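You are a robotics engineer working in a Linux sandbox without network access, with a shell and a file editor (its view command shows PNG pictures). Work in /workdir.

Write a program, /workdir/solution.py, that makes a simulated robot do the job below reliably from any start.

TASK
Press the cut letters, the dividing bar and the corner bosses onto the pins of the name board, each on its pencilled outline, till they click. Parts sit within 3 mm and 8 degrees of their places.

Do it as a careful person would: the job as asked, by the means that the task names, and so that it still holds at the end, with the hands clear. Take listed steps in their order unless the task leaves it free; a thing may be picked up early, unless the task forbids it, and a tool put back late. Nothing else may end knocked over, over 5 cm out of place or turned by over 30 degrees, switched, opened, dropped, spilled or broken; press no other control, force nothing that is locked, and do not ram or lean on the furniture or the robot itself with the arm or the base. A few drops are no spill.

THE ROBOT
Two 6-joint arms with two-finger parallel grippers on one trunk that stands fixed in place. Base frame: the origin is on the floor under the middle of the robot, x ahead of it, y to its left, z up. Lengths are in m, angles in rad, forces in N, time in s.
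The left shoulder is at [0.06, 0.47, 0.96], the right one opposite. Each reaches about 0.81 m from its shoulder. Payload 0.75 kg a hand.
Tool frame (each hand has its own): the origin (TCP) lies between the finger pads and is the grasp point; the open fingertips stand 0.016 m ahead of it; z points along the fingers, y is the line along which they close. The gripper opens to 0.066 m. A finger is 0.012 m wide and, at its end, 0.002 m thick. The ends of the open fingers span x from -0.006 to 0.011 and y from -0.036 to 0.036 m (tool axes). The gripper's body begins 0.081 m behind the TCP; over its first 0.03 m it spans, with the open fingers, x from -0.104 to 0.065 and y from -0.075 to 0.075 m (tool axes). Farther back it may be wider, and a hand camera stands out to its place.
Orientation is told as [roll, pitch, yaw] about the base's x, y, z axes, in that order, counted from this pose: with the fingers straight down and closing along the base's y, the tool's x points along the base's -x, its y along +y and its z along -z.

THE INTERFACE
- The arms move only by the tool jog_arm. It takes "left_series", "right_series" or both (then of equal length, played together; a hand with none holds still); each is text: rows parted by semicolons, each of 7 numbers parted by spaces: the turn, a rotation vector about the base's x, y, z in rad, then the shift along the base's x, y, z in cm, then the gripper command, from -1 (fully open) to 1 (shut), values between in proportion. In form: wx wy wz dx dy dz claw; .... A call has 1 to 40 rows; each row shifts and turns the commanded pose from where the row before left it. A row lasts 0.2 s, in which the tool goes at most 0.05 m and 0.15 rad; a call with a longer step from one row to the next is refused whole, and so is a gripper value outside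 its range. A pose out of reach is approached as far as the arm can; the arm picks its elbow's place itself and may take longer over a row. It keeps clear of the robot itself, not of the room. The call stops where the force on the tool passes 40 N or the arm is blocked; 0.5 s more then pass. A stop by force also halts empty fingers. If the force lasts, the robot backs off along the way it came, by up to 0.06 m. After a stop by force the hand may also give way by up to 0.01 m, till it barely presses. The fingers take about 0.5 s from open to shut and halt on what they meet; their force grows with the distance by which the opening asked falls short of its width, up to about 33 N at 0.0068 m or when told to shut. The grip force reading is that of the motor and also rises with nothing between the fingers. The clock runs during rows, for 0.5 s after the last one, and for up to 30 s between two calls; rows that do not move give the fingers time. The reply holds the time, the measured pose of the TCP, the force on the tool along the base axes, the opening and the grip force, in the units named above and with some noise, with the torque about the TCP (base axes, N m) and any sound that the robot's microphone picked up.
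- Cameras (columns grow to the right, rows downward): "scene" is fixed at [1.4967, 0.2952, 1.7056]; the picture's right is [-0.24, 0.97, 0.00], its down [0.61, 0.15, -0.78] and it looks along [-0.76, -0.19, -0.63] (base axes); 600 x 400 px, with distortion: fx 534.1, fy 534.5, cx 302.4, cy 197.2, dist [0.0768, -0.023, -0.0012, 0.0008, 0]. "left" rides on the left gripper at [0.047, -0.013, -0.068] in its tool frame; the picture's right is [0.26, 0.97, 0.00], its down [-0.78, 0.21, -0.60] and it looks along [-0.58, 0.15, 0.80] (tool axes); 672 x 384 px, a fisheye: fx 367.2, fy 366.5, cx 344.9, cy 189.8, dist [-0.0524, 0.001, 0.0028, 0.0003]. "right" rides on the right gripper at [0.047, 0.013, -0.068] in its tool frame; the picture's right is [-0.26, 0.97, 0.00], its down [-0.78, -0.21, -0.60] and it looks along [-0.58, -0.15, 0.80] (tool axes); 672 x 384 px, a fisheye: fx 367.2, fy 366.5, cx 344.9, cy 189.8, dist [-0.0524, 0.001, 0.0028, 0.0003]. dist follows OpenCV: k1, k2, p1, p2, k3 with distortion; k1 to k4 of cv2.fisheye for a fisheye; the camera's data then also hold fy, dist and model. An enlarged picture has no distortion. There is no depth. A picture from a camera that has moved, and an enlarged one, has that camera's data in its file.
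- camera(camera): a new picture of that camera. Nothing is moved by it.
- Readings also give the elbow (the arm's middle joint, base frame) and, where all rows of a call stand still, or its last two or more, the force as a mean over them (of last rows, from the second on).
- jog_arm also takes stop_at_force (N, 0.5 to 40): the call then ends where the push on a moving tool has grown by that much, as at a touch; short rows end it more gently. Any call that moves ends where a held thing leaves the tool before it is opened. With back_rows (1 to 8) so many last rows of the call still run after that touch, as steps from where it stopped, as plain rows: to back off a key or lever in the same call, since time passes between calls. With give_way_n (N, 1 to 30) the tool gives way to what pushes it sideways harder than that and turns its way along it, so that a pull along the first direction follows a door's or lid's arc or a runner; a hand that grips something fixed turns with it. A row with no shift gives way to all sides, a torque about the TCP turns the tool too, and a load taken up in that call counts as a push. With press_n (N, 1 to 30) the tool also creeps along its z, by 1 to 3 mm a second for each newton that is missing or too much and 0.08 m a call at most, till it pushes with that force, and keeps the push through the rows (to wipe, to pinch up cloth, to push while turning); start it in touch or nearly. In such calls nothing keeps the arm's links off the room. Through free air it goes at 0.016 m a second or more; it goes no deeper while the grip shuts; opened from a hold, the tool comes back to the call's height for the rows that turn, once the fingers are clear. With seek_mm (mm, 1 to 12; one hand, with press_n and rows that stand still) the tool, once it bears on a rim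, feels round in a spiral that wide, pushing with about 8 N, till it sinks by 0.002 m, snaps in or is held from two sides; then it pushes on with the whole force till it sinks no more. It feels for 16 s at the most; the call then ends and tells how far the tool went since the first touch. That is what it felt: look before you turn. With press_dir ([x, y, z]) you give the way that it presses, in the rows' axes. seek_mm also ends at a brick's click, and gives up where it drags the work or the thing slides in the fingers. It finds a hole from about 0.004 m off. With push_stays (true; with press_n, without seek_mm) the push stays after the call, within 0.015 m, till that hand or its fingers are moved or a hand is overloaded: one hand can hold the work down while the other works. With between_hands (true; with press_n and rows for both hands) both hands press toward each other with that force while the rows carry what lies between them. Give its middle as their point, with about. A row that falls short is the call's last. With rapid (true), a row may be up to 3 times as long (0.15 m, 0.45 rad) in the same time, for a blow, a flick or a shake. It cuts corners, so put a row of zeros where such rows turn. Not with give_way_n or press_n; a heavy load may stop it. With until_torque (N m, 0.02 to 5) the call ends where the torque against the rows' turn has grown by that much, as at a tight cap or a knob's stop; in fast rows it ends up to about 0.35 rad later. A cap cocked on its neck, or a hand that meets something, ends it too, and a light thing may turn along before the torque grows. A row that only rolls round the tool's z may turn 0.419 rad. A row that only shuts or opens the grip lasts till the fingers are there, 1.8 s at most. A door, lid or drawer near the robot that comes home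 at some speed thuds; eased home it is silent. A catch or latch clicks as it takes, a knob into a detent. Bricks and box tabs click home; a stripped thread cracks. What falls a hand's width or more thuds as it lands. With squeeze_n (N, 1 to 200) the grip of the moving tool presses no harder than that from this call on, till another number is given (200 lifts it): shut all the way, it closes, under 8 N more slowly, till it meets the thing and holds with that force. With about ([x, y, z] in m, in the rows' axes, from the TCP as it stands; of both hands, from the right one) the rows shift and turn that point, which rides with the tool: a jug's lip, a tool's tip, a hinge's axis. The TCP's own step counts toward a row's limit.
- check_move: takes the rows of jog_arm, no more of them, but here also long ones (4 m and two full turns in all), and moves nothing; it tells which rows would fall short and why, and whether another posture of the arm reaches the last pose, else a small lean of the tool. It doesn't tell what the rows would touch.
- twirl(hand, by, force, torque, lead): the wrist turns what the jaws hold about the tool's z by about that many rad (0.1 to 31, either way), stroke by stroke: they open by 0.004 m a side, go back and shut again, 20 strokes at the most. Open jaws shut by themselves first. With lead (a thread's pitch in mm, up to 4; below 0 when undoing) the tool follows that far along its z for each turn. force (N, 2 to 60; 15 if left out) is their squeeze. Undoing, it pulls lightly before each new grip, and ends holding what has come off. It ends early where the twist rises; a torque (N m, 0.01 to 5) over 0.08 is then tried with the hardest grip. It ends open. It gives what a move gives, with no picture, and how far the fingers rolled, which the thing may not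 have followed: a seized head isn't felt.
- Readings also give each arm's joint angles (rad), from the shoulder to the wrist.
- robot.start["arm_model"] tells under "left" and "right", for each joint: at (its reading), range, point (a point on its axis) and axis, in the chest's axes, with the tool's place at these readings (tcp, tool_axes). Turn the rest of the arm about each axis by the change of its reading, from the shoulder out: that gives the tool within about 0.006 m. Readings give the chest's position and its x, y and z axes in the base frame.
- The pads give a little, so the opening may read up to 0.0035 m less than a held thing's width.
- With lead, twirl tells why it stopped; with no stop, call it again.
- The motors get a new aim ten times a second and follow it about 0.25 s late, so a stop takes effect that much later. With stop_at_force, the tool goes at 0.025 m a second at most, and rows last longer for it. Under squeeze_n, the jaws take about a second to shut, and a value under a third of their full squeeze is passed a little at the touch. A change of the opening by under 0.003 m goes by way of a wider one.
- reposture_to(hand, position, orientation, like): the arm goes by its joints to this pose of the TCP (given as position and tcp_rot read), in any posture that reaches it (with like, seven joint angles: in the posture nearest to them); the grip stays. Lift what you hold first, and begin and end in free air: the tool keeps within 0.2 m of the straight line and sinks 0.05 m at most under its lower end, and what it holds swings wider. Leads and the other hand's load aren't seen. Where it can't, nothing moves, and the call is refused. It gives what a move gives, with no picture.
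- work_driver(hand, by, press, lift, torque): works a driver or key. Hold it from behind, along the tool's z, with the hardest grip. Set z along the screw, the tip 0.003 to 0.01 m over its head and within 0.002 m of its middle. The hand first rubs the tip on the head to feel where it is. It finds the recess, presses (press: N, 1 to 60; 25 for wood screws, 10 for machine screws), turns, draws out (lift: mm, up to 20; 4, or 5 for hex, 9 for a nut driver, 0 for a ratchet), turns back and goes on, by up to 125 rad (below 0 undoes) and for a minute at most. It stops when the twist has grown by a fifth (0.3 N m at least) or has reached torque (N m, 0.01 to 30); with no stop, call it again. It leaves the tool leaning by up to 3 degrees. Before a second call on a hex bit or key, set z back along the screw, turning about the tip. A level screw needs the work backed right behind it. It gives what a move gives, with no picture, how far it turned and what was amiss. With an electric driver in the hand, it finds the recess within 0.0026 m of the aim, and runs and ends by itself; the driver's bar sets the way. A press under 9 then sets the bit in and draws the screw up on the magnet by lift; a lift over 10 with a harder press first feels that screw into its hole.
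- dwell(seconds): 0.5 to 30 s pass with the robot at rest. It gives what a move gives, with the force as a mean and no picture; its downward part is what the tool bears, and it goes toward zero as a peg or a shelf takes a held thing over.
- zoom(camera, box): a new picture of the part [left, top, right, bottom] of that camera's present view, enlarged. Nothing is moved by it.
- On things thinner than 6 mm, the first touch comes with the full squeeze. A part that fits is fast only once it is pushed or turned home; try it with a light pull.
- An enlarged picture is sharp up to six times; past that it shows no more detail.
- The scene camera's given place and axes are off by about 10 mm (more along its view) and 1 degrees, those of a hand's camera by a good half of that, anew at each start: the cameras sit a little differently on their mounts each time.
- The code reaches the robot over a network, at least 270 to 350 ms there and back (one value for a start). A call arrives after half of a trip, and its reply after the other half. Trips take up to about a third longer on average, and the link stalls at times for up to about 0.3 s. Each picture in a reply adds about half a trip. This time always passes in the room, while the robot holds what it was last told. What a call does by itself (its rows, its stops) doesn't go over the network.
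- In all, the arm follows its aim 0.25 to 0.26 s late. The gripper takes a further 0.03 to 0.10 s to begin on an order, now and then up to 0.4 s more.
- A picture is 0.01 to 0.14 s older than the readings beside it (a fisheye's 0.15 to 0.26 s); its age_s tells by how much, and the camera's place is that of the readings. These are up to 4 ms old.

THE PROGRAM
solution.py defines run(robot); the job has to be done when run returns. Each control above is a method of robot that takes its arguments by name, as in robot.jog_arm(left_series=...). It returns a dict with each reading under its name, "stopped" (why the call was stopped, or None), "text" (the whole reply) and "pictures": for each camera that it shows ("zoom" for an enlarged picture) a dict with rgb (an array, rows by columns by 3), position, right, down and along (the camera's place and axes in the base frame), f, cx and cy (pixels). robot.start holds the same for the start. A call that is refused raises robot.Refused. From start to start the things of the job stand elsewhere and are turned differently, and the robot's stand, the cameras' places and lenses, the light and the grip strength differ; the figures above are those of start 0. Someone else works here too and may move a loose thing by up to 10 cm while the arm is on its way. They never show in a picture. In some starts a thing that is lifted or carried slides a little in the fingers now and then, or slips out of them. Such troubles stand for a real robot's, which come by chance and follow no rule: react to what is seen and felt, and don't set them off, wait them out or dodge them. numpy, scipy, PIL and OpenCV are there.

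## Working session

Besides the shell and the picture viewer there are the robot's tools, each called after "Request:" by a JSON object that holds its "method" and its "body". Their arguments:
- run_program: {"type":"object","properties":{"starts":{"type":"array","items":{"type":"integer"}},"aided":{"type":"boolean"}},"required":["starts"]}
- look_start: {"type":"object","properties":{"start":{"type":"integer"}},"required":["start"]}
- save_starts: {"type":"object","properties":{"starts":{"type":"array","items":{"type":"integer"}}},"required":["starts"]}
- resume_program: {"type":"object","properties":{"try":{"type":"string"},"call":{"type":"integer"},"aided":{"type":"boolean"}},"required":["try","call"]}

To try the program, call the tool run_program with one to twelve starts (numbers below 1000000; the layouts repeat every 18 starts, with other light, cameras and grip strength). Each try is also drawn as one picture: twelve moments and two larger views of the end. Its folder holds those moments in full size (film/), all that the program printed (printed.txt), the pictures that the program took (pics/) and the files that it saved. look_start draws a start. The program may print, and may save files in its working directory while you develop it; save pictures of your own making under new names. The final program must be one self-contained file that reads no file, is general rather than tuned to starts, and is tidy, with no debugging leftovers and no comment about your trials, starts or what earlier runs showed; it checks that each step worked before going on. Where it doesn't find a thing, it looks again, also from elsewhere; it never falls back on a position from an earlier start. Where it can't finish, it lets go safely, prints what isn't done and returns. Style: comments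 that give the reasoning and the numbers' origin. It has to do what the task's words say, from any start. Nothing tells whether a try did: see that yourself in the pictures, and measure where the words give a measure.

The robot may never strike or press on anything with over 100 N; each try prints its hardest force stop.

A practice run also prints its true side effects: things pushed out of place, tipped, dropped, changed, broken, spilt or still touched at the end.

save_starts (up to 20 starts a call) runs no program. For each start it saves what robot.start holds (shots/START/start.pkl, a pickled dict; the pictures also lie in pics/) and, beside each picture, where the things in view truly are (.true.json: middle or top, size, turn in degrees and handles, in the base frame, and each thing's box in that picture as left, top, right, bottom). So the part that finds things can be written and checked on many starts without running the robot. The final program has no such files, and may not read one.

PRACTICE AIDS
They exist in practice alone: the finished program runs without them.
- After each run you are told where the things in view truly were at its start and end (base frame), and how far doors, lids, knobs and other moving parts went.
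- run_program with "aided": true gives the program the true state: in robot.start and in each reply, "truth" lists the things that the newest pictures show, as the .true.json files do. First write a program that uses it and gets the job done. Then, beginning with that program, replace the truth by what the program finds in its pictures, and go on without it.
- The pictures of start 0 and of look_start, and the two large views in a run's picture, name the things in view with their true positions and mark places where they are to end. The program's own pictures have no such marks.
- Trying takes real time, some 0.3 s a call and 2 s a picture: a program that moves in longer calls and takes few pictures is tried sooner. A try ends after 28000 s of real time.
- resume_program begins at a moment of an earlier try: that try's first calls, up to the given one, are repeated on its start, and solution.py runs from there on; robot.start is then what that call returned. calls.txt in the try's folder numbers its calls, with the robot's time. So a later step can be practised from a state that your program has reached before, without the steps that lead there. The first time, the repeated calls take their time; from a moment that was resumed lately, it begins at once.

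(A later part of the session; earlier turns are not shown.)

```bash
cd /workdir; cat src/40_arm.py
```

```text
# ---------------------------------------------------------------------------------------------
# The arms. Lengths and ranges are those of robot.start["arm_model"]. The six joints are waist,
# shoulder, elbow, forearm roll, wrist pitch and wrist roll.
# ---------------------------------------------------------------------------------------------

SENSE = {'left': -1.0, 'right': 1.0}
SHOULDER = {'left': np.array([0.06, 0.47, 0.96]), 'right': np.array([0.06, -0.47, 0.96])}
UPPER_ARM, UPPER_BEND = np.hypot(0.3, 0.05955), np.arctan2(0.05955, 0.3)
FOREARM, HAND = 0.3, 0.1997
LOWEST = np.array([-3.05, -1.81, 0.4, -3.05, -1.83, -3.05])     # the elbow stays short of straight
HIGHEST = np.array([3.05, 1.22, 3.1, 3.05, 2.19, 3.05])
WRIST_REACH = 0.575     # from the shoulder, with the elbow still 25 degrees from straight
FULL_OPENING = 66 * MM
BEAM_FRONT, BEAM_TOP = 0.195, 0.845     # the robot's own cross-beam, with 12 mm to spare

# Corners of the hand in the tool frame: fingertips, body, and the bracket that stands out behind.
HAND_CORNERS = np.array([(x, side * y, z) for side in (-1, 1) for x, y, z in (
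    (-6, 36, 16), (8, 36, 16), (65, 75, -81), (-35, 75, -81), (-104, 40, -102))]) * MM


def forward(name, joints):
    """The tool's pose at these joint angles."""
    waist, shoulder, elbow, roll, pitch, twist = np.moveaxis(joints, -1, 0)
    sense = SENSE[name]
    plane = about(2, sense * waist)
    forearm = plane @ about(1, shoulder + elbow)
    tool = forearm @ about(2, sense * roll) @ about(1, pitch) @ about(2, sense * twist)
    return frame(tool, SHOULDER[name] + (plane @ about(1, shoulder + UPPER_BEND))[..., 2]
                 * UPPER_ARM + forearm[..., 2] * FOREARM + tool[..., 2] * HAND)


def backward(name, pose):
    """Joint angles for a pose of the tool. Out of reach, the elbow comes out below its range."""
    sense = SENSE[name]
    x, y, z = np.moveaxis(pose[..., :3, 3] - pose[..., :3, 2] * HAND - SHOULDER[name], -1, 0)
    bend = np.arccos(np.clip((x * x + y * y + z * z - UPPER_ARM ** 2 - FOREARM ** 2)
                             / (2 * UPPER_ARM * FOREARM), -1, 1))
    upper = np.arctan2(np.hypot(x, y), z) - np.arctan2(FOREARM * np.sin(bend),
                                                       UPPER_ARM + FOREARM * np.cos(bend))
    bearing = np.arctan2(y, x)
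    wrist = about(1, -upper - bend) @ about(2, -bearing) @ pose[..., :3, :3]
    return np.stack([sense * bearing, upper - UPPER_BEND, bend + UPPER_BEND,
                     sense * np.arctan2(wrist[..., 1, 2], wrist[..., 0, 2]),
                     np.arccos(np.clip(wrist[..., 2, 2], -1, 1)),
                     sense * np.arctan2(wrist[..., 2, 1], -wrist[..., 2, 0])], -1)


def leaning(heading, lean):
    """Fingers down and leaning towards the heading, with the camera on the upper side.

    The camera is mounted 35 degrees off the fingers, so at that lean it looks straight down.
    """
    return about(2, heading) @ about(1, np.pi - np.asarray(lean)) @ about(2, np.pi)


def swing(name, start, end, middle, hub):
    """Tool poses that keep a part level, and its middle (tool frame) over the table, in case it slips.

    The hand turns about the upright only, and never through pointing straight out, where the wrist
    roll ends. Pointing back it reaches less far, so there the straight way bends towards the hub, a
    spot on the table close to the arm. Only if that isn't enough is the hand set more upright.
    """
    ends = shifted(np.array([start, end]) @ frame(position=middle), -SHOULDER[name])
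    bearings = np.arctan2(ends[:, 1, 3], ends[:, 0, 3])
    sideways = (np.arctan2(ends[:, 0, 1], -ends[:, 1, 1]) - bearings) % (2 * np.pi)
    rest = turn_of(start[:3, :3].T @ about(2, -np.diff(sideways + bearings)[0]) @ end[:3, :3])
    shares = np.linspace(0, 1, 150)
    line = np.linspace(*ends[:, :3, 3], len(shares))
    spots = line + shares[:, None, None] * (hub - SHOULDER[name] - line) * (1, 1, 0)
    headings = np.arctan2(spots[..., 1], spots[..., 0]) + np.interp(shares, (0, 1), sideways)
    rotation = about(2, headings - headings[0, 0]) @ start[:3, :3] @ turned(np.outer(shares, rest))
    wrist = (spots - rotation @ (middle + HAND * UP)) * (1, 1, 0)
    radius = np.linalg.norm(wrist, axis=-1)
    excess = np.maximum(radius - radius[0, [0, -1]].max(initial=WRIST_REACH), 0)
    best = excess.argmin(0), np.arange(len(shares))
    upright = turned(np.cross(unit(wrist[best]), UP) * excess[best][:, None] / (0.9 * HAND))
    poses = frame(upright @ rotation[best], SHOULDER[name] + spots[best]) @ frame(position=-middle)
    # A row is 20 mm long or turns by 0.08 rad.
    steps = inverse(poses[:-1]) @ poses[1:]
    rows = np.cumsum(np.maximum(np.linalg.norm(steps[:, :3, 3], axis=1) / 0.02,
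                                np.linalg.norm(turn_of(steps[:, :3, :3]), axis=1) / 0.08))
    return poses[np.unique(np.r_[0, np.flatnonzero(np.diff(np.floor(rows))) + 1, len(rows)])]


def parking(name, eye):
    """Folded up beside the shoulder, and turned inwards if it would hide the bench from this eye."""
    joints = np.array([(waist, -0.55, 2.0, 0, 1.6, 0) for waist in (0, 0.5, 1.0, 1.3, 1.6)])
    rays = carry_all(forward(name, joints), HAND_CORNERS) - eye
    behind = eye + rays * (BEAM_TOP - 0.1 - eye[2]) / np.minimum(rays[..., 2:], -MM)
    hidden = (behind[..., 0] > BEAM_FRONT + 0.13) & (np.abs(behind[..., 1]) < 0.75)
    return joints[hidden.sum(1).argmin()]


class Trouble(Exception):
    """A step didn't work out; the text says what was seen or felt."""


class Arm:
    """One arm, moved by its joints so that each joint's friction can be made up for.

    A joint stays put until the command leads it by enough. SLACK is half the width of that dead
    band; `sag`, its middle, is learnt from where the joints come to rest.
    """
    SLACK = np.array([2, 20, 5, 3, 4, 3]) * 1e-3
    CLOSE = np.array([1.2, 2, 3, 6, 5, 8]) * 1e-3       # each moves the tool by about 1 mm or less
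    STIFFNESS = np.array([80, 230, 200, 12, 60, 5.0])   # N m / rad, from each joint's give under load

    def __init__(self, robot, name):
        self.robot, self.name = robot, name
        self.claw, self.clicks, self.pops = -1.0, 0, []
        self.parked = parking(name, np.array(robot.start['pictures']['scene']['position']))
        self.read(robot.start)
        self.command, self.aim = self.told, self.joints
        self.sag = np.array([0, 0.024, 0, 0, 0, 0])
        self.mount = inverse(self.told) @ camera_pose(robot.start['pictures'][name])

    def read(self, reply):
        self.reply = reply
        self.opening = reply[self.name + '_grip_width']
        self.force = np.array(reply[self.name + '_force'])
        self.joints = np.delete(reply[self.name + '_joint angles'], 2)
        roll, pitch, yaw = reply[self.name + '_tcp_rot']
        self.refine(frame(about(2, yaw) @ about(1, pitch) @ about(0, roll) @ about(1, np.pi),
                          reply[self.name + '_position']))
        self.listen(reply)

    def listen(self, reply):
        """A part snaps as it catches on its pins, and pops if it is prised loose again."""
        heard = str(reply.get('heard'))
        self.clicks += heard.count('snap') + heard.count('click') - heard.count('pop')
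        self.pops += [self.told[:3, 3]] * heard.count('pop')

    def refine(self, told):
        """The joint angles come in steps of 0.1 degree, the tool's pose to 1 mrad and 0.1 mm."""
        pose, noise = forward(self.name, self.joints), np.repeat([1e-3, 0.1 * MM], 3)
        slope = np.array([change_between(pose, near) / 1e-5 / noise
                          for near in forward(self.name, self.joints + 1e-5 * np.eye(6))])
        self.told = told
        self.joints = self.joints + np.linalg.solve(slope @ slope.T + np.eye(6) / 1.5e-3 ** 2,
                                                    slope @ (change_between(pose, told) / noise))

    def play(self, aims):
        """Send the arm through these commanded joint angles, a row or more for each."""
        rows, command, before = [], self.command, self.aim
        for aim in np.clip(aims, LOWEST, HIGHEST):
            step = change_between(command, forward(self.name, aim))
            pieces = int(max(np.linalg.norm(step[:3]) / 0.14, np.linalg.norm(step[3:]) / 0.045)) + 1
            for piece in range(1, pieces + 1):
                joints = before + (aim - before) * piece / pieces
                pose = forward(self.name, joints)
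                numbers = np.r_[turn_of(pose[:3, :3] @ command[:3, :3].T),
                                (pose[:3, 3] - command[:3, 3]) * 100, self.claw]
                rows.append((' '.join(f'{n:.6f}' for n in numbers), pose, joints))
                command = pose
            before = aim
        for first in range(0, len(rows), 40):
            batch = rows[first:first + 40]
            series = {self.name + '_series': '; '.join(row[0] for row in batch)}
            self.read(self.robot.jog_arm(**series))
            _, self.command, self.aim = batch[-1]
            if self.reply['stopped'] or any('out of reach' in key for key in self.reply):
                why = self.reply['stopped'] or 'it fell short'
                self.take_up_again()
                raise Trouble(f'the {self.name} arm stopped: {why}')

    def take_up_again(self):
        """A call that is cut short leaves the command at an unknown pose, so set a known one."""
        for lift in (0, 0.03, 0.1):     # higher up, if the robot finds itself in the way
            self.aim = self.joints - self.sag - (0, lift, 0, 0, 0, 0)
            self.command = forward(self.name, self.aim)
            angles = Rotation.from_matrix(self.command[:3, :3] @ about(1, np.pi)).as_euler('xyz')
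            with contextlib.suppress(self.robot.Refused):
                return self.read(self.robot.reposture_to(
                    hand=self.name, position=self.command[:3, 3].tolist(), orientation=angles.tolist(),
                    like=np.insert(self.aim, 2, 0).tolist()))
        self.command, self.aim = self.told, self.joints

    def follow(self, path):
        """Go through these joint angles, each joint led by its slack in the way that it turns."""
        start, path = self.joints, np.array(path)
        way = np.diff(np.vstack([start, path]), axis=0)
        turning = np.abs(path - start).max(0) > 0.5 * self.CLOSE
        lead = np.sign(way) * self.SLACK - self.sag
        aims = np.where(turning, np.vstack([start + lead[0], path + lead]), self.aim)
        self.play(np.vstack([aims, aims[-1:]]))

        lag = (self.joints - self.aim) - (self.sag - np.sign(way[-1]) * self.SLACK)
        self.sag = self.sag + 0.8 * lag * turning

    def glide(self, joints, pace=15 * MM):
        """Go straight to nearby joint angles; `pace` is the length of a row."""
        step = change_between(forward(self.name, self.joints), forward(self.name, joints))
        count = int(max(np.linalg.norm(step[3:]), np.linalg.norm(step[:3]) * HAND) / pace) + 1
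        self.follow(np.linspace(self.joints, joints, count + 1)[1:])

    def settle(self, joints, tries=4):
        """Glide there again and again, till the joints read right."""
        for _ in range(tries):
            off = np.abs(joints - self.joints) > self.CLOSE
            if not off.any():
                return
            self.glide(np.where(off, joints, self.joints))

    def route(self, joints):
        count = int((np.abs(joints - self.joints) / [0.07, 0.07, 0.09, 0.14, 0.14, 0.14]).max()) + 2
        return np.linspace(self.joints, joints, count)

    def travel(self, joints, floor):
        """Go there by the joints, with the shoulder raised wherever the hand is under the floor."""
        path = self.route(joints)
        for _ in range(3):
            corners = carry_all(forward(self.name, path), HAND_CORNERS)
            radius = np.linalg.norm((corners - SHOULDER[self.name])[..., :2], axis=-1)
            path[:, 1] -= (np.maximum(floor - corners[..., 2], 0) / (radius + 0.05)).max(1)
        self.follow(np.vstack([path[:1], path, path[-1:], joints]))

    def set_opening(self, opening):
        """The fingers go to this opening with the next move."""
        self.claw = float(np.clip(1 - 2 * opening / FULL_OPENING, -1, 1))

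    def open_to(self, opening):
        self.set_opening(opening)
        self.play([self.aim])
```

Request:
{"method": "run_program", "body": {"starts": [110,111,112,113,114,115,116,117,118,119], "aided": false}}

```text
start 110: the program ran to its end; ended at 1602 s after 964 calls; force stops 0; side effects: none; picture: runs/036_start110/film.png
truly, at the start (base frame, m): name board middle [0.515, 0.135, 0.75], turned -87.0 degrees; cut letter middle [0.619, -0.085, 0.746], turned -131.0 degrees; cut letter middle [0.397, 0.495, 0.746], turned 167.0 degrees; cut letter middle [0.481, -0.119, 0.746], turned 117.0 degrees; cut letter middle [0.491, -0.318, 0.746], turned -82.0 degrees; cut letter middle [0.384, -0.294, 0.746], turned -121.0 degrees; cut letter middle [0.608, 0.388, 0.746], turned 121.0 degrees; cut letter middle [0.427, 0.366, 0.746], turned -96.0 degrees; cut letter middle [0.544, 0.501, 0.746], turned 122.0 degrees; dividing bar middle [0.465, -0.235, 0.746], turned 0.0 degrees; corner boss middle [0.459, -0.061, 0.748], turned 118.0 degrees; corner boss middle [0.374, -0.081, 0.748], turned -177.0 degrees; corner boss middle [0.37, 0.364, 0.748], turned -172.0 degrees; corner boss middle [0.543, 0.394, 0.748], turned -126.0 degrees; clip jaw middle [0.62, 0.487, 0.754], turned to -0.0 degrees (shut 0.0, open 40.0); binder clip middle [0.625, 0.485, 0.748], turned 160.0 degrees
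truly, at the end (base frame, m): name board middle [0.488, 0.125, 0.75], turned -85.0 degrees; cut letter middle [0.521, 0.209, 0.758], turned -86.0 degrees; cut letter middle [0.534, 0.146, 0.758], turned -86.0 degrees; cut letter middle [0.44, 0.011, 0.758], turned 94.0 degrees; cut letter middle [0.542, 0.044, 0.758], turned -85.0 degrees; cut letter middle [0.433, 0.222, 0.758], turned -84.0 degrees; cut letter middle [0.43, 0.161, 0.758], turned -85.0 degrees; cut letter middle [0.445, 0.083, 0.758], turned -85.0 degrees; cut letter middle [0.528, 0.094, 0.758], turned 94.0 degrees; dividing bar middle [0.488, 0.125, 0.758], turned 95.0 degrees; corner boss middle [0.58, -0.014, 0.761], turned 93.0 degrees; corner boss middle [0.421, -0.027, 0.761], turned -162.0 degrees; corner boss middle [0.396, 0.264, 0.761], turned 177.0 degrees; corner boss middle [0.556, 0.277, 0.761], turned -127.0 degrees
truly, parts that move: clip jaw turns from 0 (shut) to 40 (open) degrees: -0 at the start, -0 to -0 on the way, -0 at the end
Trying again: the bar met something above its spot.
Letting go where it is: the bar met something above its spot.
Trying again: the bar met something above its spot.
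All 13 parts are pressed on.

start 111: the program ran to its end; ended at 1730 s after 966 calls; force stops 0; side effects: none; picture: runs/036_start111/film.png
truly, at the start (base frame, m): name board middle [0.424, 0.184, 0.75], turned -93.0 degrees; cut letter middle [0.321, -0.117, 0.746], turned 8.0 degrees; cut letter middle [0.501, 0.459, 0.746], turned 80.0 degrees; cut letter middle [0.431, -0.129, 0.746], turned 20.0 degrees; cut letter middle [0.337, -0.269, 0.746], turned -108.0 degrees; cut letter middle [0.431, -0.032, 0.746], turned -159.0 degrees; cut letter middle [0.337, 0.417, 0.746], turned -26.0 degrees; cut letter middle [0.429, 0.542, 0.746], turned 3.0 degrees; cut letter middle [0.332, 0.544, 0.746], turned 45.0 degrees; dividing bar middle [0.402, -0.183, 0.746], turned 0.0 degrees; corner boss middle [0.319, -0.019, 0.748], turned 8.0 degrees; corner boss middle [0.532, -0.263, 0.748], turned -162.0 degrees; corner boss middle [0.401, 0.418, 0.748], turned 115.0 degrees; corner boss middle [0.497, 0.382, 0.748], turned -149.0 degrees; set square middle [0.593, 0.376, 0.741], turned 102.0 degrees; clip jaw middle [0.57, 0.537, 0.754], turned to -0.0 degrees (shut 0.0, open 40.0)
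truly, at the end (base frame, m): name board middle [0.42, 0.186, 0.75], turned -93.0 degrees; cut letter middle [0.463, 0.265, 0.758], turned -93.0 degrees; cut letter middle [0.467, 0.201, 0.758], turned -93.0 degrees; cut letter middle [0.454, 0.15, 0.758], turned -93.0 degrees; cut letter middle [0.461, 0.098, 0.758], turned -93.0 degrees; cut letter middle [0.378, 0.29, 0.758], turned -93.0 degrees; cut letter middle [0.367, 0.23, 0.758], turned -93.0 degrees; cut letter middle [0.37, 0.151, 0.758], turned -93.0 degrees; cut letter middle [0.356, 0.08, 0.758], turned -94.0 degrees; dividing bar middle [0.42, 0.186, 0.758], turned 87.0 degrees; corner boss middle [0.331, 0.045, 0.761], turned 23.0 degrees; corner boss middle [0.491, 0.036, 0.761], turned -147.0 degrees; corner boss middle [0.508, 0.327, 0.761], turned 128.0 degrees; corner boss middle [0.348, 0.337, 0.761], turned -162.0 degrees
truly, parts that move: clip jaw turns from 0 (shut) to 40 (open) degrees: -0 at the start, -0 to -0 on the way, -0 at the end
Looking from elsewhere: the left camera shows no board where it was.
Looking from elsewhere: the left camera shows no board where it was.
Looking from elsewhere: the left camera shows no board where it was.
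Looking from elsewhere: the left camera shows no board where it was.
Looking from elsewhere: the left camera shows no board where it was.
Looking for the board again: the left arm could not be calibrated.
Looking from elsewhere: the left camera shows no board where it was.
Looking from elsewhere: the left camera shows no board where it was.
Looking from elsewhere: the left camera shows no board where it was.
Looking from elsewhere: the left camera shows no board where it was.
Looking from elsewhere: the left camera shows no board where it was.
Looking for the board again: the left arm could not be calibrated.
Looking from elsewhere: the left camera shows no board where it was.
Looking from elsewhere: the left camera shows no board where it was.
Looking from elsewhere: the left camera shows no board where it was.
Trying again: the left camera shows no la where it was.
All 13 parts are pressed on.

start 112: the program ran to its end; ended at 1637 s after 936 calls; force stops 0; side effects: none; picture: runs/036_start112/film.png
truly, at the start (base frame, m): name board middle [0.577, 0.097, 0.75], turned -94.0 degrees; cut letter middle [0.607, -0.245, 0.746], turned -113.0 degrees; cut letter middle [0.609, 0.46, 0.746], turned -153.0 degrees; cut letter middle [0.64, -0.139, 0.746], turned -167.0 degrees; cut letter middle [0.48, -0.144, 0.746], turned 61.0 degrees; cut letter middle [0.691, -0.328, 0.746], turned 80.0 degrees; cut letter middle [0.695, 0.336, 0.746], turned 97.0 degrees; cut letter middle [0.609, 0.348, 0.746], turned -78.0 degrees; cut letter middle [0.533, 0.316, 0.746], turned -108.0 degrees; dividing bar middle [0.477, -0.349, 0.746], turned 83.0 degrees; corner boss middle [0.617, -0.316, 0.748], turned 51.0 degrees; corner boss middle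 [0.548, -0.178, 0.748], turned -97.0 degrees; corner boss middle [0.485, 0.393, 0.748], turned 87.0 degrees; corner boss middle [0.467, 0.355, 0.748], turned -99.0 degrees
truly, at the end (base frame, m): name board middle [0.554, 0.093, 0.75], turned -93.0 degrees; cut letter middle [0.597, 0.172, 0.758], turned -93.0 degrees; cut letter middle [0.602, 0.108, 0.758], turned -93.0 degrees; cut letter middle [0.492, -0.014, 0.758], turned -94.0 degrees; cut letter middle [0.597, 0.005, 0.758], turned -93.0 degrees; cut letter middle [0.512, 0.196, 0.758], turned -92.0 degrees; cut letter middle [0.501, 0.136, 0.758], turned -93.0 degrees; cut letter middle [0.505, 0.057, 0.758], turned -93.0 degrees; cut letter middle [0.589, 0.057, 0.758], turned -94.0 degrees; dividing bar middle [0.554, 0.093, 0.758], turned 87.0 degrees; corner boss middle [0.627, -0.057, 0.761], turned 49.0 degrees; corner boss middle [0.467, -0.049, 0.761], turned -80.0 degrees; corner boss middle [0.641, 0.235, 0.761], turned 89.0 degrees; corner boss middle [0.481, 0.243, 0.761], turned -103.0 degrees
truly, parts that move: clip jaw turns from 0 (shut) to 40 (open) degrees: -0 at the start, -0 to -0 on the way, -0 at the end
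Trying again: the left camera shows no na where it was.
All 13 parts are pressed on.

start 113: the program ran to its end; ended at 1606 s after 975 calls; force stops 0; side effects: none; picture: runs/036_start113/film.png
truly, at the start (base frame, m): name board middle [0.51, 0.082, 0.75], turned -95.0 degrees; cut letter middle [0.468, -0.229, 0.746], turned -122.0 degrees; cut letter middle [0.543, 0.505, 0.746], turned 94.0 degrees; cut letter middle [0.59, -0.402, 0.746], turned 144.0 degrees; cut letter middle [0.498, -0.136, 0.746], turned -77.0 degrees; cut letter middle [0.634, -0.166, 0.746], turned 82.0 degrees; cut letter middle [0.492, 0.352, 0.746], turned -76.0 degrees; cut letter middle [0.627, 0.307, 0.746], turned -12.0 degrees; cut letter middle [0.432, 0.354, 0.746], turned 95.0 degrees; dividing bar middle [0.506, -0.302, 0.746], turned -8.0 degrees; corner boss middle [0.429, -0.119, 0.748], turned -97.0 degrees; corner boss middle [0.42, -0.161, 0.748], turned -173.0 degrees; corner boss middle [0.586, 0.372, 0.748], turned -143.0 degrees; corner boss middle [0.69, 0.379, 0.748], turned 130.0 degrees
truly, at the end (base frame, m): name board middle [0.48, 0.072, 0.75], turned -96.0 degrees; cut letter middle [0.527, 0.149, 0.758], turned -96.0 degrees; cut letter middle [0.528, 0.085, 0.758], turned -96.0 degrees; cut letter middle [0.513, 0.034, 0.758], turned 85.0 degrees; cut letter middle [0.518, -0.018, 0.758], turned -96.0 degrees; cut letter middle [0.443, 0.178, 0.758], turned -96.0 degrees; cut letter middle [0.429, 0.119, 0.758], turned -96.0 degrees; cut letter middle [0.429, 0.039, 0.758], turned -96.0 degrees; cut letter middle [0.412, -0.031, 0.758], turned 85.0 degrees; dividing bar middle [0.48, 0.072, 0.758], turned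 84.0 degrees; corner boss middle [0.545, -0.081, 0.761], turned -95.0 degrees; corner boss middle [0.386, -0.065, 0.761], turned -176.0 degrees; corner boss middle [0.415, 0.226, 0.761], turned 166.0 degrees; corner boss middle [0.574, 0.21, 0.761], turned 109.0 degrees
truly, parts that move: clip jaw turns from 0 (shut) to 40 (open) degrees: -0 at the start, -0 to -0 on the way, -0 at the end
Trying again: the right arm stopped: stopped in row 10 (right hand): the held thing left the tool; the commanded pose is now the measured one.
All 13 parts are pressed on.

start 114: the program ran to its end; ended at 1600 s after 948 calls; force stops 0; side effects: none; picture: runs/036_start114/film.png
truly, at the start (base frame, m): name board middle [0.513, 0.095, 0.75], turned -86.0 degrees; cut letter middle [0.449, -0.121, 0.746], turned -69.0 degrees; cut letter middle [0.693, 0.274, 0.748], turned -173.0 degrees; cut letter middle [0.64, -0.348, 0.746], turned 109.0 degrees; cut letter middle [0.652, -0.115, 0.746], turned -5.0 degrees; cut letter middle [0.422, -0.39, 0.746], turned 19.0 degrees; cut letter middle [0.42, 0.396, 0.746], turned 174.0 degrees; cut letter middle [0.509, 0.331, 0.746], turned 87.0 degrees; cut letter middle [0.537, 0.511, 0.746], turned -62.0 degrees; dividing bar middle [0.515, -0.285, 0.746], turned 0.0 degrees; corner boss middle [0.536, -0.115, 0.748], turned 11.0 degrees; corner boss middle [0.652, -0.187, 0.748], turned -89.0 degrees; corner boss middle [0.691, 0.374, 0.748], turned -154.0 degrees; corner boss middle [0.608, 0.369, 0.748], turned -89.0 degrees
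truly, at the end (base frame, m): name board middle [0.487, 0.1, 0.75], turned -86.0 degrees; cut letter middle [0.519, 0.184, 0.758], turned -86.0 degrees; cut letter middle [0.532, 0.121, 0.758], turned -86.0 degrees; cut letter middle [0.526, 0.068, 0.758], turned 94.0 degrees; cut letter middle [0.54, 0.018, 0.758], turned -86.0 degrees; cut letter middle [0.431, 0.197, 0.758], turned -86.0 degrees; cut letter middle [0.429, 0.136, 0.758], turned -86.0 degrees; cut letter middle [0.443, 0.058, 0.758], turned -86.0 degrees; cut letter middle [0.438, -0.014, 0.758], turned -86.0 degrees; dividing bar middle [0.487, 0.1, 0.758], turned -86.0 degrees; corner boss middle [0.418, -0.052, 0.761], turned 14.0 degrees; corner boss middle [0.578, -0.04, 0.761], turned -81.0 degrees; corner boss middle [0.555, 0.251, 0.761], turned -164.0 degrees; corner boss middle [0.395, 0.239, 0.761], turned -135.0 degrees
truly, parts that move: clip jaw turns from 0 (shut) to 40 (open) degrees: -0 at the start, -0 to -0 on the way, -0 at the end
Trying again: the fingers did not shut to the width of the bar.
All 13 parts are pressed on.

start 115: the program ran to its end; ended at 1612 s after 1049 calls; force stops 0; side effects: none; picture: runs/036_start115/film.png
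truly, at the start (base frame, m): name board middle [0.503, 0.079, 0.75], turned 94.0 degrees; cut letter middle [0.478, -0.21, 0.746], turned -84.0 degrees; cut letter middle [0.471, 0.515, 0.746], turned 7.0 degrees; cut letter middle [0.549, -0.216, 0.746], turned -79.0 degrees; cut letter middle [0.55, -0.135, 0.746], turned -86.0 degrees; cut letter middle [0.664, -0.097, 0.746], turned -17.0 degrees; cut letter middle [0.423, 0.372, 0.746], turned -63.0 degrees; cut letter middle [0.525, 0.381, 0.746], turned -169.0 degrees; cut letter middle [0.652, 0.346, 0.746], turned -77.0 degrees; dividing bar middle [0.488, -0.332, 0.746], turned -138.0 degrees; corner boss middle [0.451, -0.129, 0.748], turned -23.0 degrees; corner boss middle [0.627, -0.271, 0.748], turned -103.0 degrees; corner boss middle [0.522, 0.29, 0.748], turned -76.0 degrees; corner boss middle [0.551, 0.46, 0.748], turned 103.0 degrees; set square middle [0.693, 0.276, 0.741], turned 102.0 degrees
truly, at the end (base frame, m): name board middle [0.47, 0.068, 0.75], turned 92.0 degrees; cut letter middle [0.434, -0.014, 0.758], turned 93.0 degrees; cut letter middle [0.424, 0.049, 0.758], turned 92.0 degrees; cut letter middle [0.432, 0.102, 0.758], turned -88.0 degrees; cut letter middle [0.42, 0.152, 0.758], turned 92.0 degrees; cut letter middle [0.521, -0.031, 0.758], turned 92.0 degrees; cut letter middle [0.526, 0.03, 0.758], turned 92.0 degrees; cut letter middle [0.516, 0.109, 0.758], turned 92.0 degrees; cut letter middle [0.523, 0.18, 0.758], turned -87.0 degrees; dividing bar middle [0.47, 0.068, 0.758], turned -88.0 degrees; corner boss middle [0.396, -0.08, 0.761], turned -17.0 degrees; corner boss middle [0.556, -0.075, 0.761], turned -80.0 degrees; corner boss middle [0.545,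 0.217, 0.761], turned -99.0 degrees; corner boss middle [0.385, 0.211, 0.761], turned 74.0 degrees
truly, parts that move: clip jaw turns from 0 (shut) to 40 (open) degrees: -0 at the start, -0 to -0 on the way, -0 at the end
Trying again: the right camera shows no board where it was.
All 13 parts are pressed on.

start 116: the program ran to its end; ended at 1428 s after 871 calls; force stops 0; side effects: none; picture: runs/036_start116/film.png
truly, at the start (base frame, m): name board middle [0.535, 0.09, 0.75], turned -90.0 degrees; cut letter middle [0.667, -0.328, 0.746], turned 115.0 degrees; cut letter middle [0.461, 0.381, 0.746], turned -19.0 degrees; cut letter middle [0.606, -0.223, 0.746], turned -84.0 degrees; cut letter middle [0.513, -0.162, 0.746], turned -98.0 degrees; cut letter middle [0.638, -0.117, 0.746], turned -79.0 degrees; cut letter middle [0.483, 0.467, 0.746], turned 119.0 degrees; cut letter middle [0.573, 0.361, 0.746], turned -83.0 degrees; cut letter middle [0.574, 0.457, 0.746], turned 16.0 degrees; dividing bar middle [0.466, -0.367, 0.746], turned -154.0 degrees; corner boss middle [0.413, -0.117, 0.748], turned -26.0 degrees; corner boss middle [0.601, -0.276, 0.748], turned 149.0 degrees; corner boss middle [0.633, 0.295, 0.748], turned 63.0 degrees; corner boss middle [0.448, 0.299, 0.748], turned 132.0 degrees
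truly, at the end (base frame, m): name board middle [0.513, 0.074, 0.75], turned -89.0 degrees; cut letter middle [0.55, 0.156, 0.758], turned -89.0 degrees; cut letter middle [0.559, 0.092, 0.758], turned -89.0 degrees; cut letter middle [0.457, -0.036, 0.758], turned -89.0 degrees; cut letter middle [0.561, -0.011, 0.758], turned -89.0 degrees; cut letter middle [0.463, 0.174, 0.758], turned -89.0 degrees; cut letter middle [0.457, 0.114, 0.758], turned -89.0 degrees; cut letter middle [0.466, 0.035, 0.758], turned -89.0 degrees; cut letter middle [0.55, 0.04, 0.758], turned -87.0 degrees; dividing bar middle [0.513, 0.074, 0.758], turned 91.0 degrees; corner boss middle [0.435, -0.073, 0.761], turned -11.0 degrees; corner boss middle [0.595, -0.07, 0.761], turned 164.0 degrees; corner boss middle [0.59, 0.221, 0.761], turned 56.0 degrees; corner boss middle [0.43, 0.219, 0.761], turned 129.0 degrees
truly, parts that move: clip jaw turns from 0 (shut) to 40 (open) degrees: -0 at the start, -0 to -0 on the way, -0 at the end
All 13 parts are pressed on.

start 117: the program ran to its end; ended at 1679 s after 1053 calls; force stops 0; side effects: none; picture: runs/036_start117/film.png
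truly, at the start (base frame, m): name board middle [0.51, 0.095, 0.75], turned -82.0 degrees; cut letter middle [0.485, -0.238, 0.746], turned -79.0 degrees; cut letter middle [0.456, 0.34, 0.746], turned -16.0 degrees; cut letter middle [0.605, -0.22, 0.746], turned 54.0 degrees; cut letter middle [0.506, -0.125, 0.746], turned -86.0 degrees; cut letter middle [0.621, -0.129, 0.746], turned -99.0 degrees; cut letter middle [0.477, 0.542, 0.746], turned 173.0 degrees; cut letter middle [0.574, 0.332, 0.746], turned -95.0 degrees; cut letter middle [0.535, 0.446, 0.746], turned -47.0 degrees; dividing bar middle [0.535, -0.333, 0.746], turned 5.0 degrees; corner boss middle [0.429, -0.158, 0.748], turned -60.0 degrees; corner boss middle [0.414, -0.201, 0.748], turned 29.0 degrees; corner boss middle [0.447, 0.438, 0.748], turned -153.0 degrees; corner boss middle [0.654, 0.239, 0.748], turned 5.0 degrees
truly, at the end (base frame, m): name board middle [0.483, 0.106, 0.75], turned -83.0 degrees; cut letter middle [0.512, 0.191, 0.758], turned -83.0 degrees; cut letter middle [0.527, 0.129, 0.758], turned -83.0 degrees; cut letter middle [0.524, 0.076, 0.758], turned 98.0 degrees; cut letter middle [0.54, 0.026, 0.758], turned -83.0 degrees; cut letter middle [0.423, 0.2, 0.758], turned -83.0 degrees; cut letter middle [0.424, 0.139, 0.758], turned -82.0 degrees; cut letter middle [0.441, 0.062, 0.758], turned -83.0 degrees; cut letter middle [0.44, -0.01, 0.758], turned -84.0 degrees; dividing bar middle [0.483, 0.106, 0.758], turned -83.0 degrees; corner boss middle [0.581, -0.029, 0.761], turned -91.0 degrees; corner boss middle [0.422, -0.049, 0.761], turned 9.0 degrees; corner boss middle [0.385, 0.24, 0.761], turned 174.0 degrees; corner boss middle [0.544,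 0.261, 0.761], turned -13.0 degrees
truly, parts that move: clip jaw turns from 0 (shut) to 40 (open) degrees: -0 at the start, -0 to -0 on the way, -0 at the end
Trying again: the left camera shows no board where it was.
All 13 parts are pressed on.

start 118: the program ran to its end; ended at 1669 s after 1141 calls; force stops 0; side effects: none; picture: runs/036_start118/film.png
truly, at the start (base frame, m): name board middle [0.451, 0.17, 0.75], turned -93.0 degrees; cut letter middle [0.54, -0.31, 0.746], turned 149.0 degrees; cut letter middle [0.525, 0.56, 0.746], turned -177.0 degrees; cut letter middle [0.47, -0.13, 0.746], turned 79.0 degrees; cut letter middle [0.486, -0.055, 0.746], turned -83.0 degrees; cut letter middle [0.629, 0.035, 0.746], turned 115.0 degrees; cut letter middle [0.624, 0.329, 0.747], turned -142.0 degrees; cut letter middle [0.585, 0.404, 0.746], turned 2.0 degrees; cut letter middle [0.408, 0.427, 0.746], turned -11.0 degrees; dividing bar middle [0.47, -0.239, 0.746], turned -3.0 degrees; corner boss middle [0.569, -0.101, 0.748], turned 59.0 degrees; corner boss middle [0.394, -0.042, 0.748], turned 106.0 degrees; corner boss middle [0.384, 0.512, 0.748], turned -74.0 degrees; corner boss middle [0.458, 0.467, 0.748], turned -114.0 degrees; clip jaw middle [0.62, 0.487, 0.754], turned to -0.0 degrees (shut 0.0, open 40.0); binder clip middle [0.625, 0.485, 0.748], turned 160.0 degrees
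truly, at the end (base frame, m): name board middle [0.44, 0.163, 0.75], turned -92.0 degrees; cut letter middle [0.482, 0.243, 0.758], turned -92.0 degrees; cut letter middle [0.488, 0.178, 0.758], turned -92.0 degrees; cut letter middle [0.379, 0.055, 0.758], turned 88.0 degrees; cut letter middle [0.484, 0.075, 0.758], turned -92.0 degrees; cut letter middle [0.397, 0.265, 0.758], turned -92.0 degrees; cut letter middle [0.387, 0.206, 0.758], turned -91.0 degrees; cut letter middle [0.392, 0.126, 0.758], turned -92.0 degrees; cut letter middle [0.476, 0.127, 0.758], turned 88.0 degrees; dividing bar middle [0.44, 0.163, 0.758], turned 88.0 degrees; corner boss middle [0.515, 0.014, 0.761], turned 70.0 degrees; corner boss middle [0.355, 0.02, 0.761], turned 125.0 degrees; corner boss middle [0.526, 0.306, 0.761], turned -111.0 degrees; corner boss middle [0.366, 0.311, 0.761], turned -145.0 degrees
truly, parts that move: clip jaw turns from 0 (shut) to 40 (open) degrees: -0 at the start, -0 to -0 on the way, -0 at the end
Trying again: the bar did not go onto its pins.
Trying again: the left camera shows no boss where it was.
All 13 parts are pressed on.

start 119: the program ran to its end; ended at 1783 s after 1034 calls; force stops 0; side effects: none; picture: runs/036_start119/film.png
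truly, at the start (base frame, m): name board middle [0.551, 0.123, 0.75], turned -88.0 degrees; cut letter middle [0.595, -0.173, 0.746], turned 100.0 degrees; cut letter middle [0.523, 0.489, 0.746], turned -131.0 degrees; cut letter middle [0.675, -0.17, 0.746], turned -157.0 degrees; cut letter middle [0.507, -0.115, 0.746], turned -117.0 degrees; cut letter middle [0.588, -0.399, 0.746], turned -4.0 degrees; cut letter middle [0.48, 0.359, 0.746], turned -170.0 degrees; cut letter middle [0.655, 0.351, 0.746], turned 163.0 degrees; cut letter middle [0.636, 0.517, 0.746], turned -18.0 degrees; dividing bar middle [0.6, -0.298, 0.746], turned 0.0 degrees; corner boss middle [0.653, -0.085, 0.748], turned -138.0 degrees; corner boss middle [0.477, -0.266, 0.748], turned 63.0 degrees; corner boss middle [0.575, 0.387, 0.748], turned 150.0 degrees; corner boss middle [0.46, 0.447, 0.748], turned -90.0 degrees
truly, at the end (base frame, m): name board middle [0.528, 0.092, 0.75], turned -86.0 degrees; cut letter middle [0.562, 0.176, 0.758], turned -87.0 degrees; cut letter middle [0.573, 0.112, 0.758], turned -86.0 degrees; cut letter middle [0.477, -0.021, 0.758], turned -86.0 degrees; cut letter middle [0.58, 0.009, 0.758], turned -86.0 degrees; cut letter middle [0.474, 0.19, 0.758], turned -86.0 degrees; cut letter middle [0.47, 0.129, 0.758], turned -86.0 degrees; cut letter middle [0.483, 0.051, 0.758], turned -86.0 degrees; cut letter middle [0.566, 0.06, 0.758], turned -86.0 degrees; dividing bar middle [0.528, 0.092, 0.758], turned 94.0 degrees; corner boss middle [0.617, -0.049, 0.761], turned -124.0 degrees; corner boss middle [0.457, -0.059, 0.761], turned 107.0 degrees; corner boss middle [0.598, 0.243, 0.761], turned 153.0 degrees; corner boss middle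 [0.439, 0.233, 0.761], turned -116.0 degrees
truly, parts that move: clip jaw turns from 0 (shut) to 40 (open) degrees: -0 at the start, -0 to -0 on the way, -0 at the end
Trying again: the right camera shows no da where it was.
All 13 parts are pressed on.
```

```bash
cd /workdir; ls runs/036_start111 runs/036_start111/film; ls runs/036_start111/pics | head -60 | tr '\n' ' '; echo; ls runs/036_start111/pics | wc -l; cat dev/ov.sh; cat dev/show.py; head -70 runs/036_start111/calls.txt | cut -c1-150
```

```text
runs/036_start111:
calls.txt
film
film.png
pics
printed.txt
solution.py

runs/036_start111/film:
00_0s.png
01_46s.png
02_127s.png
03_228s.png
04_304s.png
05_442s.png
06_551s.png
07_765s.png
08_1079s.png
09_1330s.png
10_1554s.png
11_1730s.png
000_left.json 000_left.png 000_right.json 000_right.png 000_scene.json 000_scene.png 007_scene.json 007_scene.png 008_zoom.json 008_zoom.png 009_zoom.json 009_zoom.png 010_zoom.json 010_zoom.png 011_zoom.json 011_zoom.png 014_zoom.json 014_zoom.png 018_zoom.json 018_zoom.png 023_zoom.json 023_zoom.png 027_zoom.json 027_zoom.png 031_zoom.json 031_zoom.png 035_zoom.json 035_zoom.png 038_scene.json 038_scene.png 039_zoom.json 039_zoom.png 040_zoom.json 040_zoom.png 041_zoom.json 041_zoom.png 042_zoom.json 042_zoom.png 045_zoom.json 045_zoom.png 049_zoom.json 049_zoom.png 053_zoom.json 053_zoom.png 057_zoom.json 057_zoom.png 061_zoom.json 061_zoom.png 065_zoom.json 065_zoom.png 068_scene.json 068_scene.png 069_zoom.json 069_zoom.png 070_zoom.json 070_zoom.png 071_zoom.json 071_zoom.png 072_zoom.json 072_zoom.png 
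316
#!/bin/bash
# usage: ov.sh RUN START : one line per leg
awk '/=====/{if(l)print l; l=$1" "$4" "$5" c"$7" p"$9} /HEARD/{l=l" ["$3($5=="None"?"":" "$5" "$6" "$7" "$8" "$9)"]"} /threaded/{l=l" "$3} /FINAL/{l=l" F"$4} /push_on/{l=l" PUSH"} /!! carry_out/{$1=$2=$3="";l=l" !!"$0} /slid/{if($0!~/\[0\. 0\. 0\.\]/ && $0!=s){l=l" slid";s=$0}} /MISSING/{l=l" LOOK"} END{print l}' /workdir/runs/$(printf %03d $1)_start$2/trace.txt | cut -c1-190
import sys,pickle,glob
from sol import *;from vz import *
def load(run,start):return pickle.load(open(glob.glob('../runs/%03d_start%s'%(int(run),start))[0]+'/D.pkl','rb'))
def picture(l):
    T=l['told'];return Picture(dict(rgb=cv2.imdecode(l['jpg'],1),f=l['f'],cx=l['centre'][0],cy=l['centre'][1],right=T[:3,0],down=T[:3,1],along=T[:3,2],position=T[:3,3]))
if __name__=='__main__':
    ims=[];lab=[];n=int(sys.argv[2])
    for spec in sys.argv[3:]:
        st,sel=spec.split(':');L=load(sys.argv[1],st)
        for i in eval('np.r_[%s]'%sel.replace('-',':')):
            if i>=len(L):break
            l=L[i];E=[moved(e,T) for e,T in l['fits']]
            ims.append(overlay(picture(l),np.vstack(E) if E else np.zeros((0,7)),np.eye(4)));lab.append('%s:%d t%s'%(st,i,l['tag']))
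    grid(ims,'../v/a.png',n,1900//n if n>2 else 900*(3-n),labels=lab)
1 0.9 s reposture_to
2 4.6 s jog_arm
3 5.6 s reposture_to
4 11.6 s jog_arm
5 11.9 s camera
6 12.7 s zoom
7 13.2 s zoom
8 13.7 s zoom
9 14.2 s zoom
10 25.6 s jog_arm
11 25.9 s zoom
12 41.3 s jog_arm
13 46.1 s jog_arm
14 46.5 s zoom
15 61.5 s jog_arm
16 62.6 s jog_arm
17 62.9 s zoom
18 78.0 s jog_arm
19 79.7 s jog_arm
20 80.0 s zoom
21 95.9 s jog_arm
22 98.3 s jog_arm
23 98.6 s zoom
24 113.3 s jog_arm
25 115.7 s jog_arm
26 116.0 s zoom
27 126.4 s jog_arm
28 126.7 s camera
29 127.5 s zoom
30 128.0 s zoom
31 128.4 s zoom
32 128.9 s zoom
33 140.3 s jog_arm
34 140.7 s zoom
35 156.2 s jog_arm
36 161.0 s jog_arm
37 161.4 s zoom
38 176.6 s jog_arm
39 177.6 s jog_arm
40 177.9 s zoom
41 193.4 s jog_arm
42 195.0 s jog_arm
43 195.3 s zoom
44 210.9 s jog_arm
45 213.3 s jog_arm
46 213.6 s zoom
47 228.0 s jog_arm
48 230.4 s jog_arm
49 230.7 s zoom
50 240.4 s jog_arm
51 240.7 s camera
52 241.4 s zoom
53 241.9 s zoom
54 242.4 s zoom
55 242.9 s zoom
56 254.1 s jog_arm
57 254.4 s zoom
58 268.8 s jog_arm
59 273.6 s jog_arm
60 274.0 s zoom
61 288.1 s jog_arm
62 289.1 s jog_arm
63 289.4 s zoom
64 303.7 s jog_arm
65 305.3 s jog_arm
66 305.6 s zoom
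67 320.4 s jog_arm
68 323.4 s jog_arm
69 323.7 s zoom
70 334.7 s jog_arm
```

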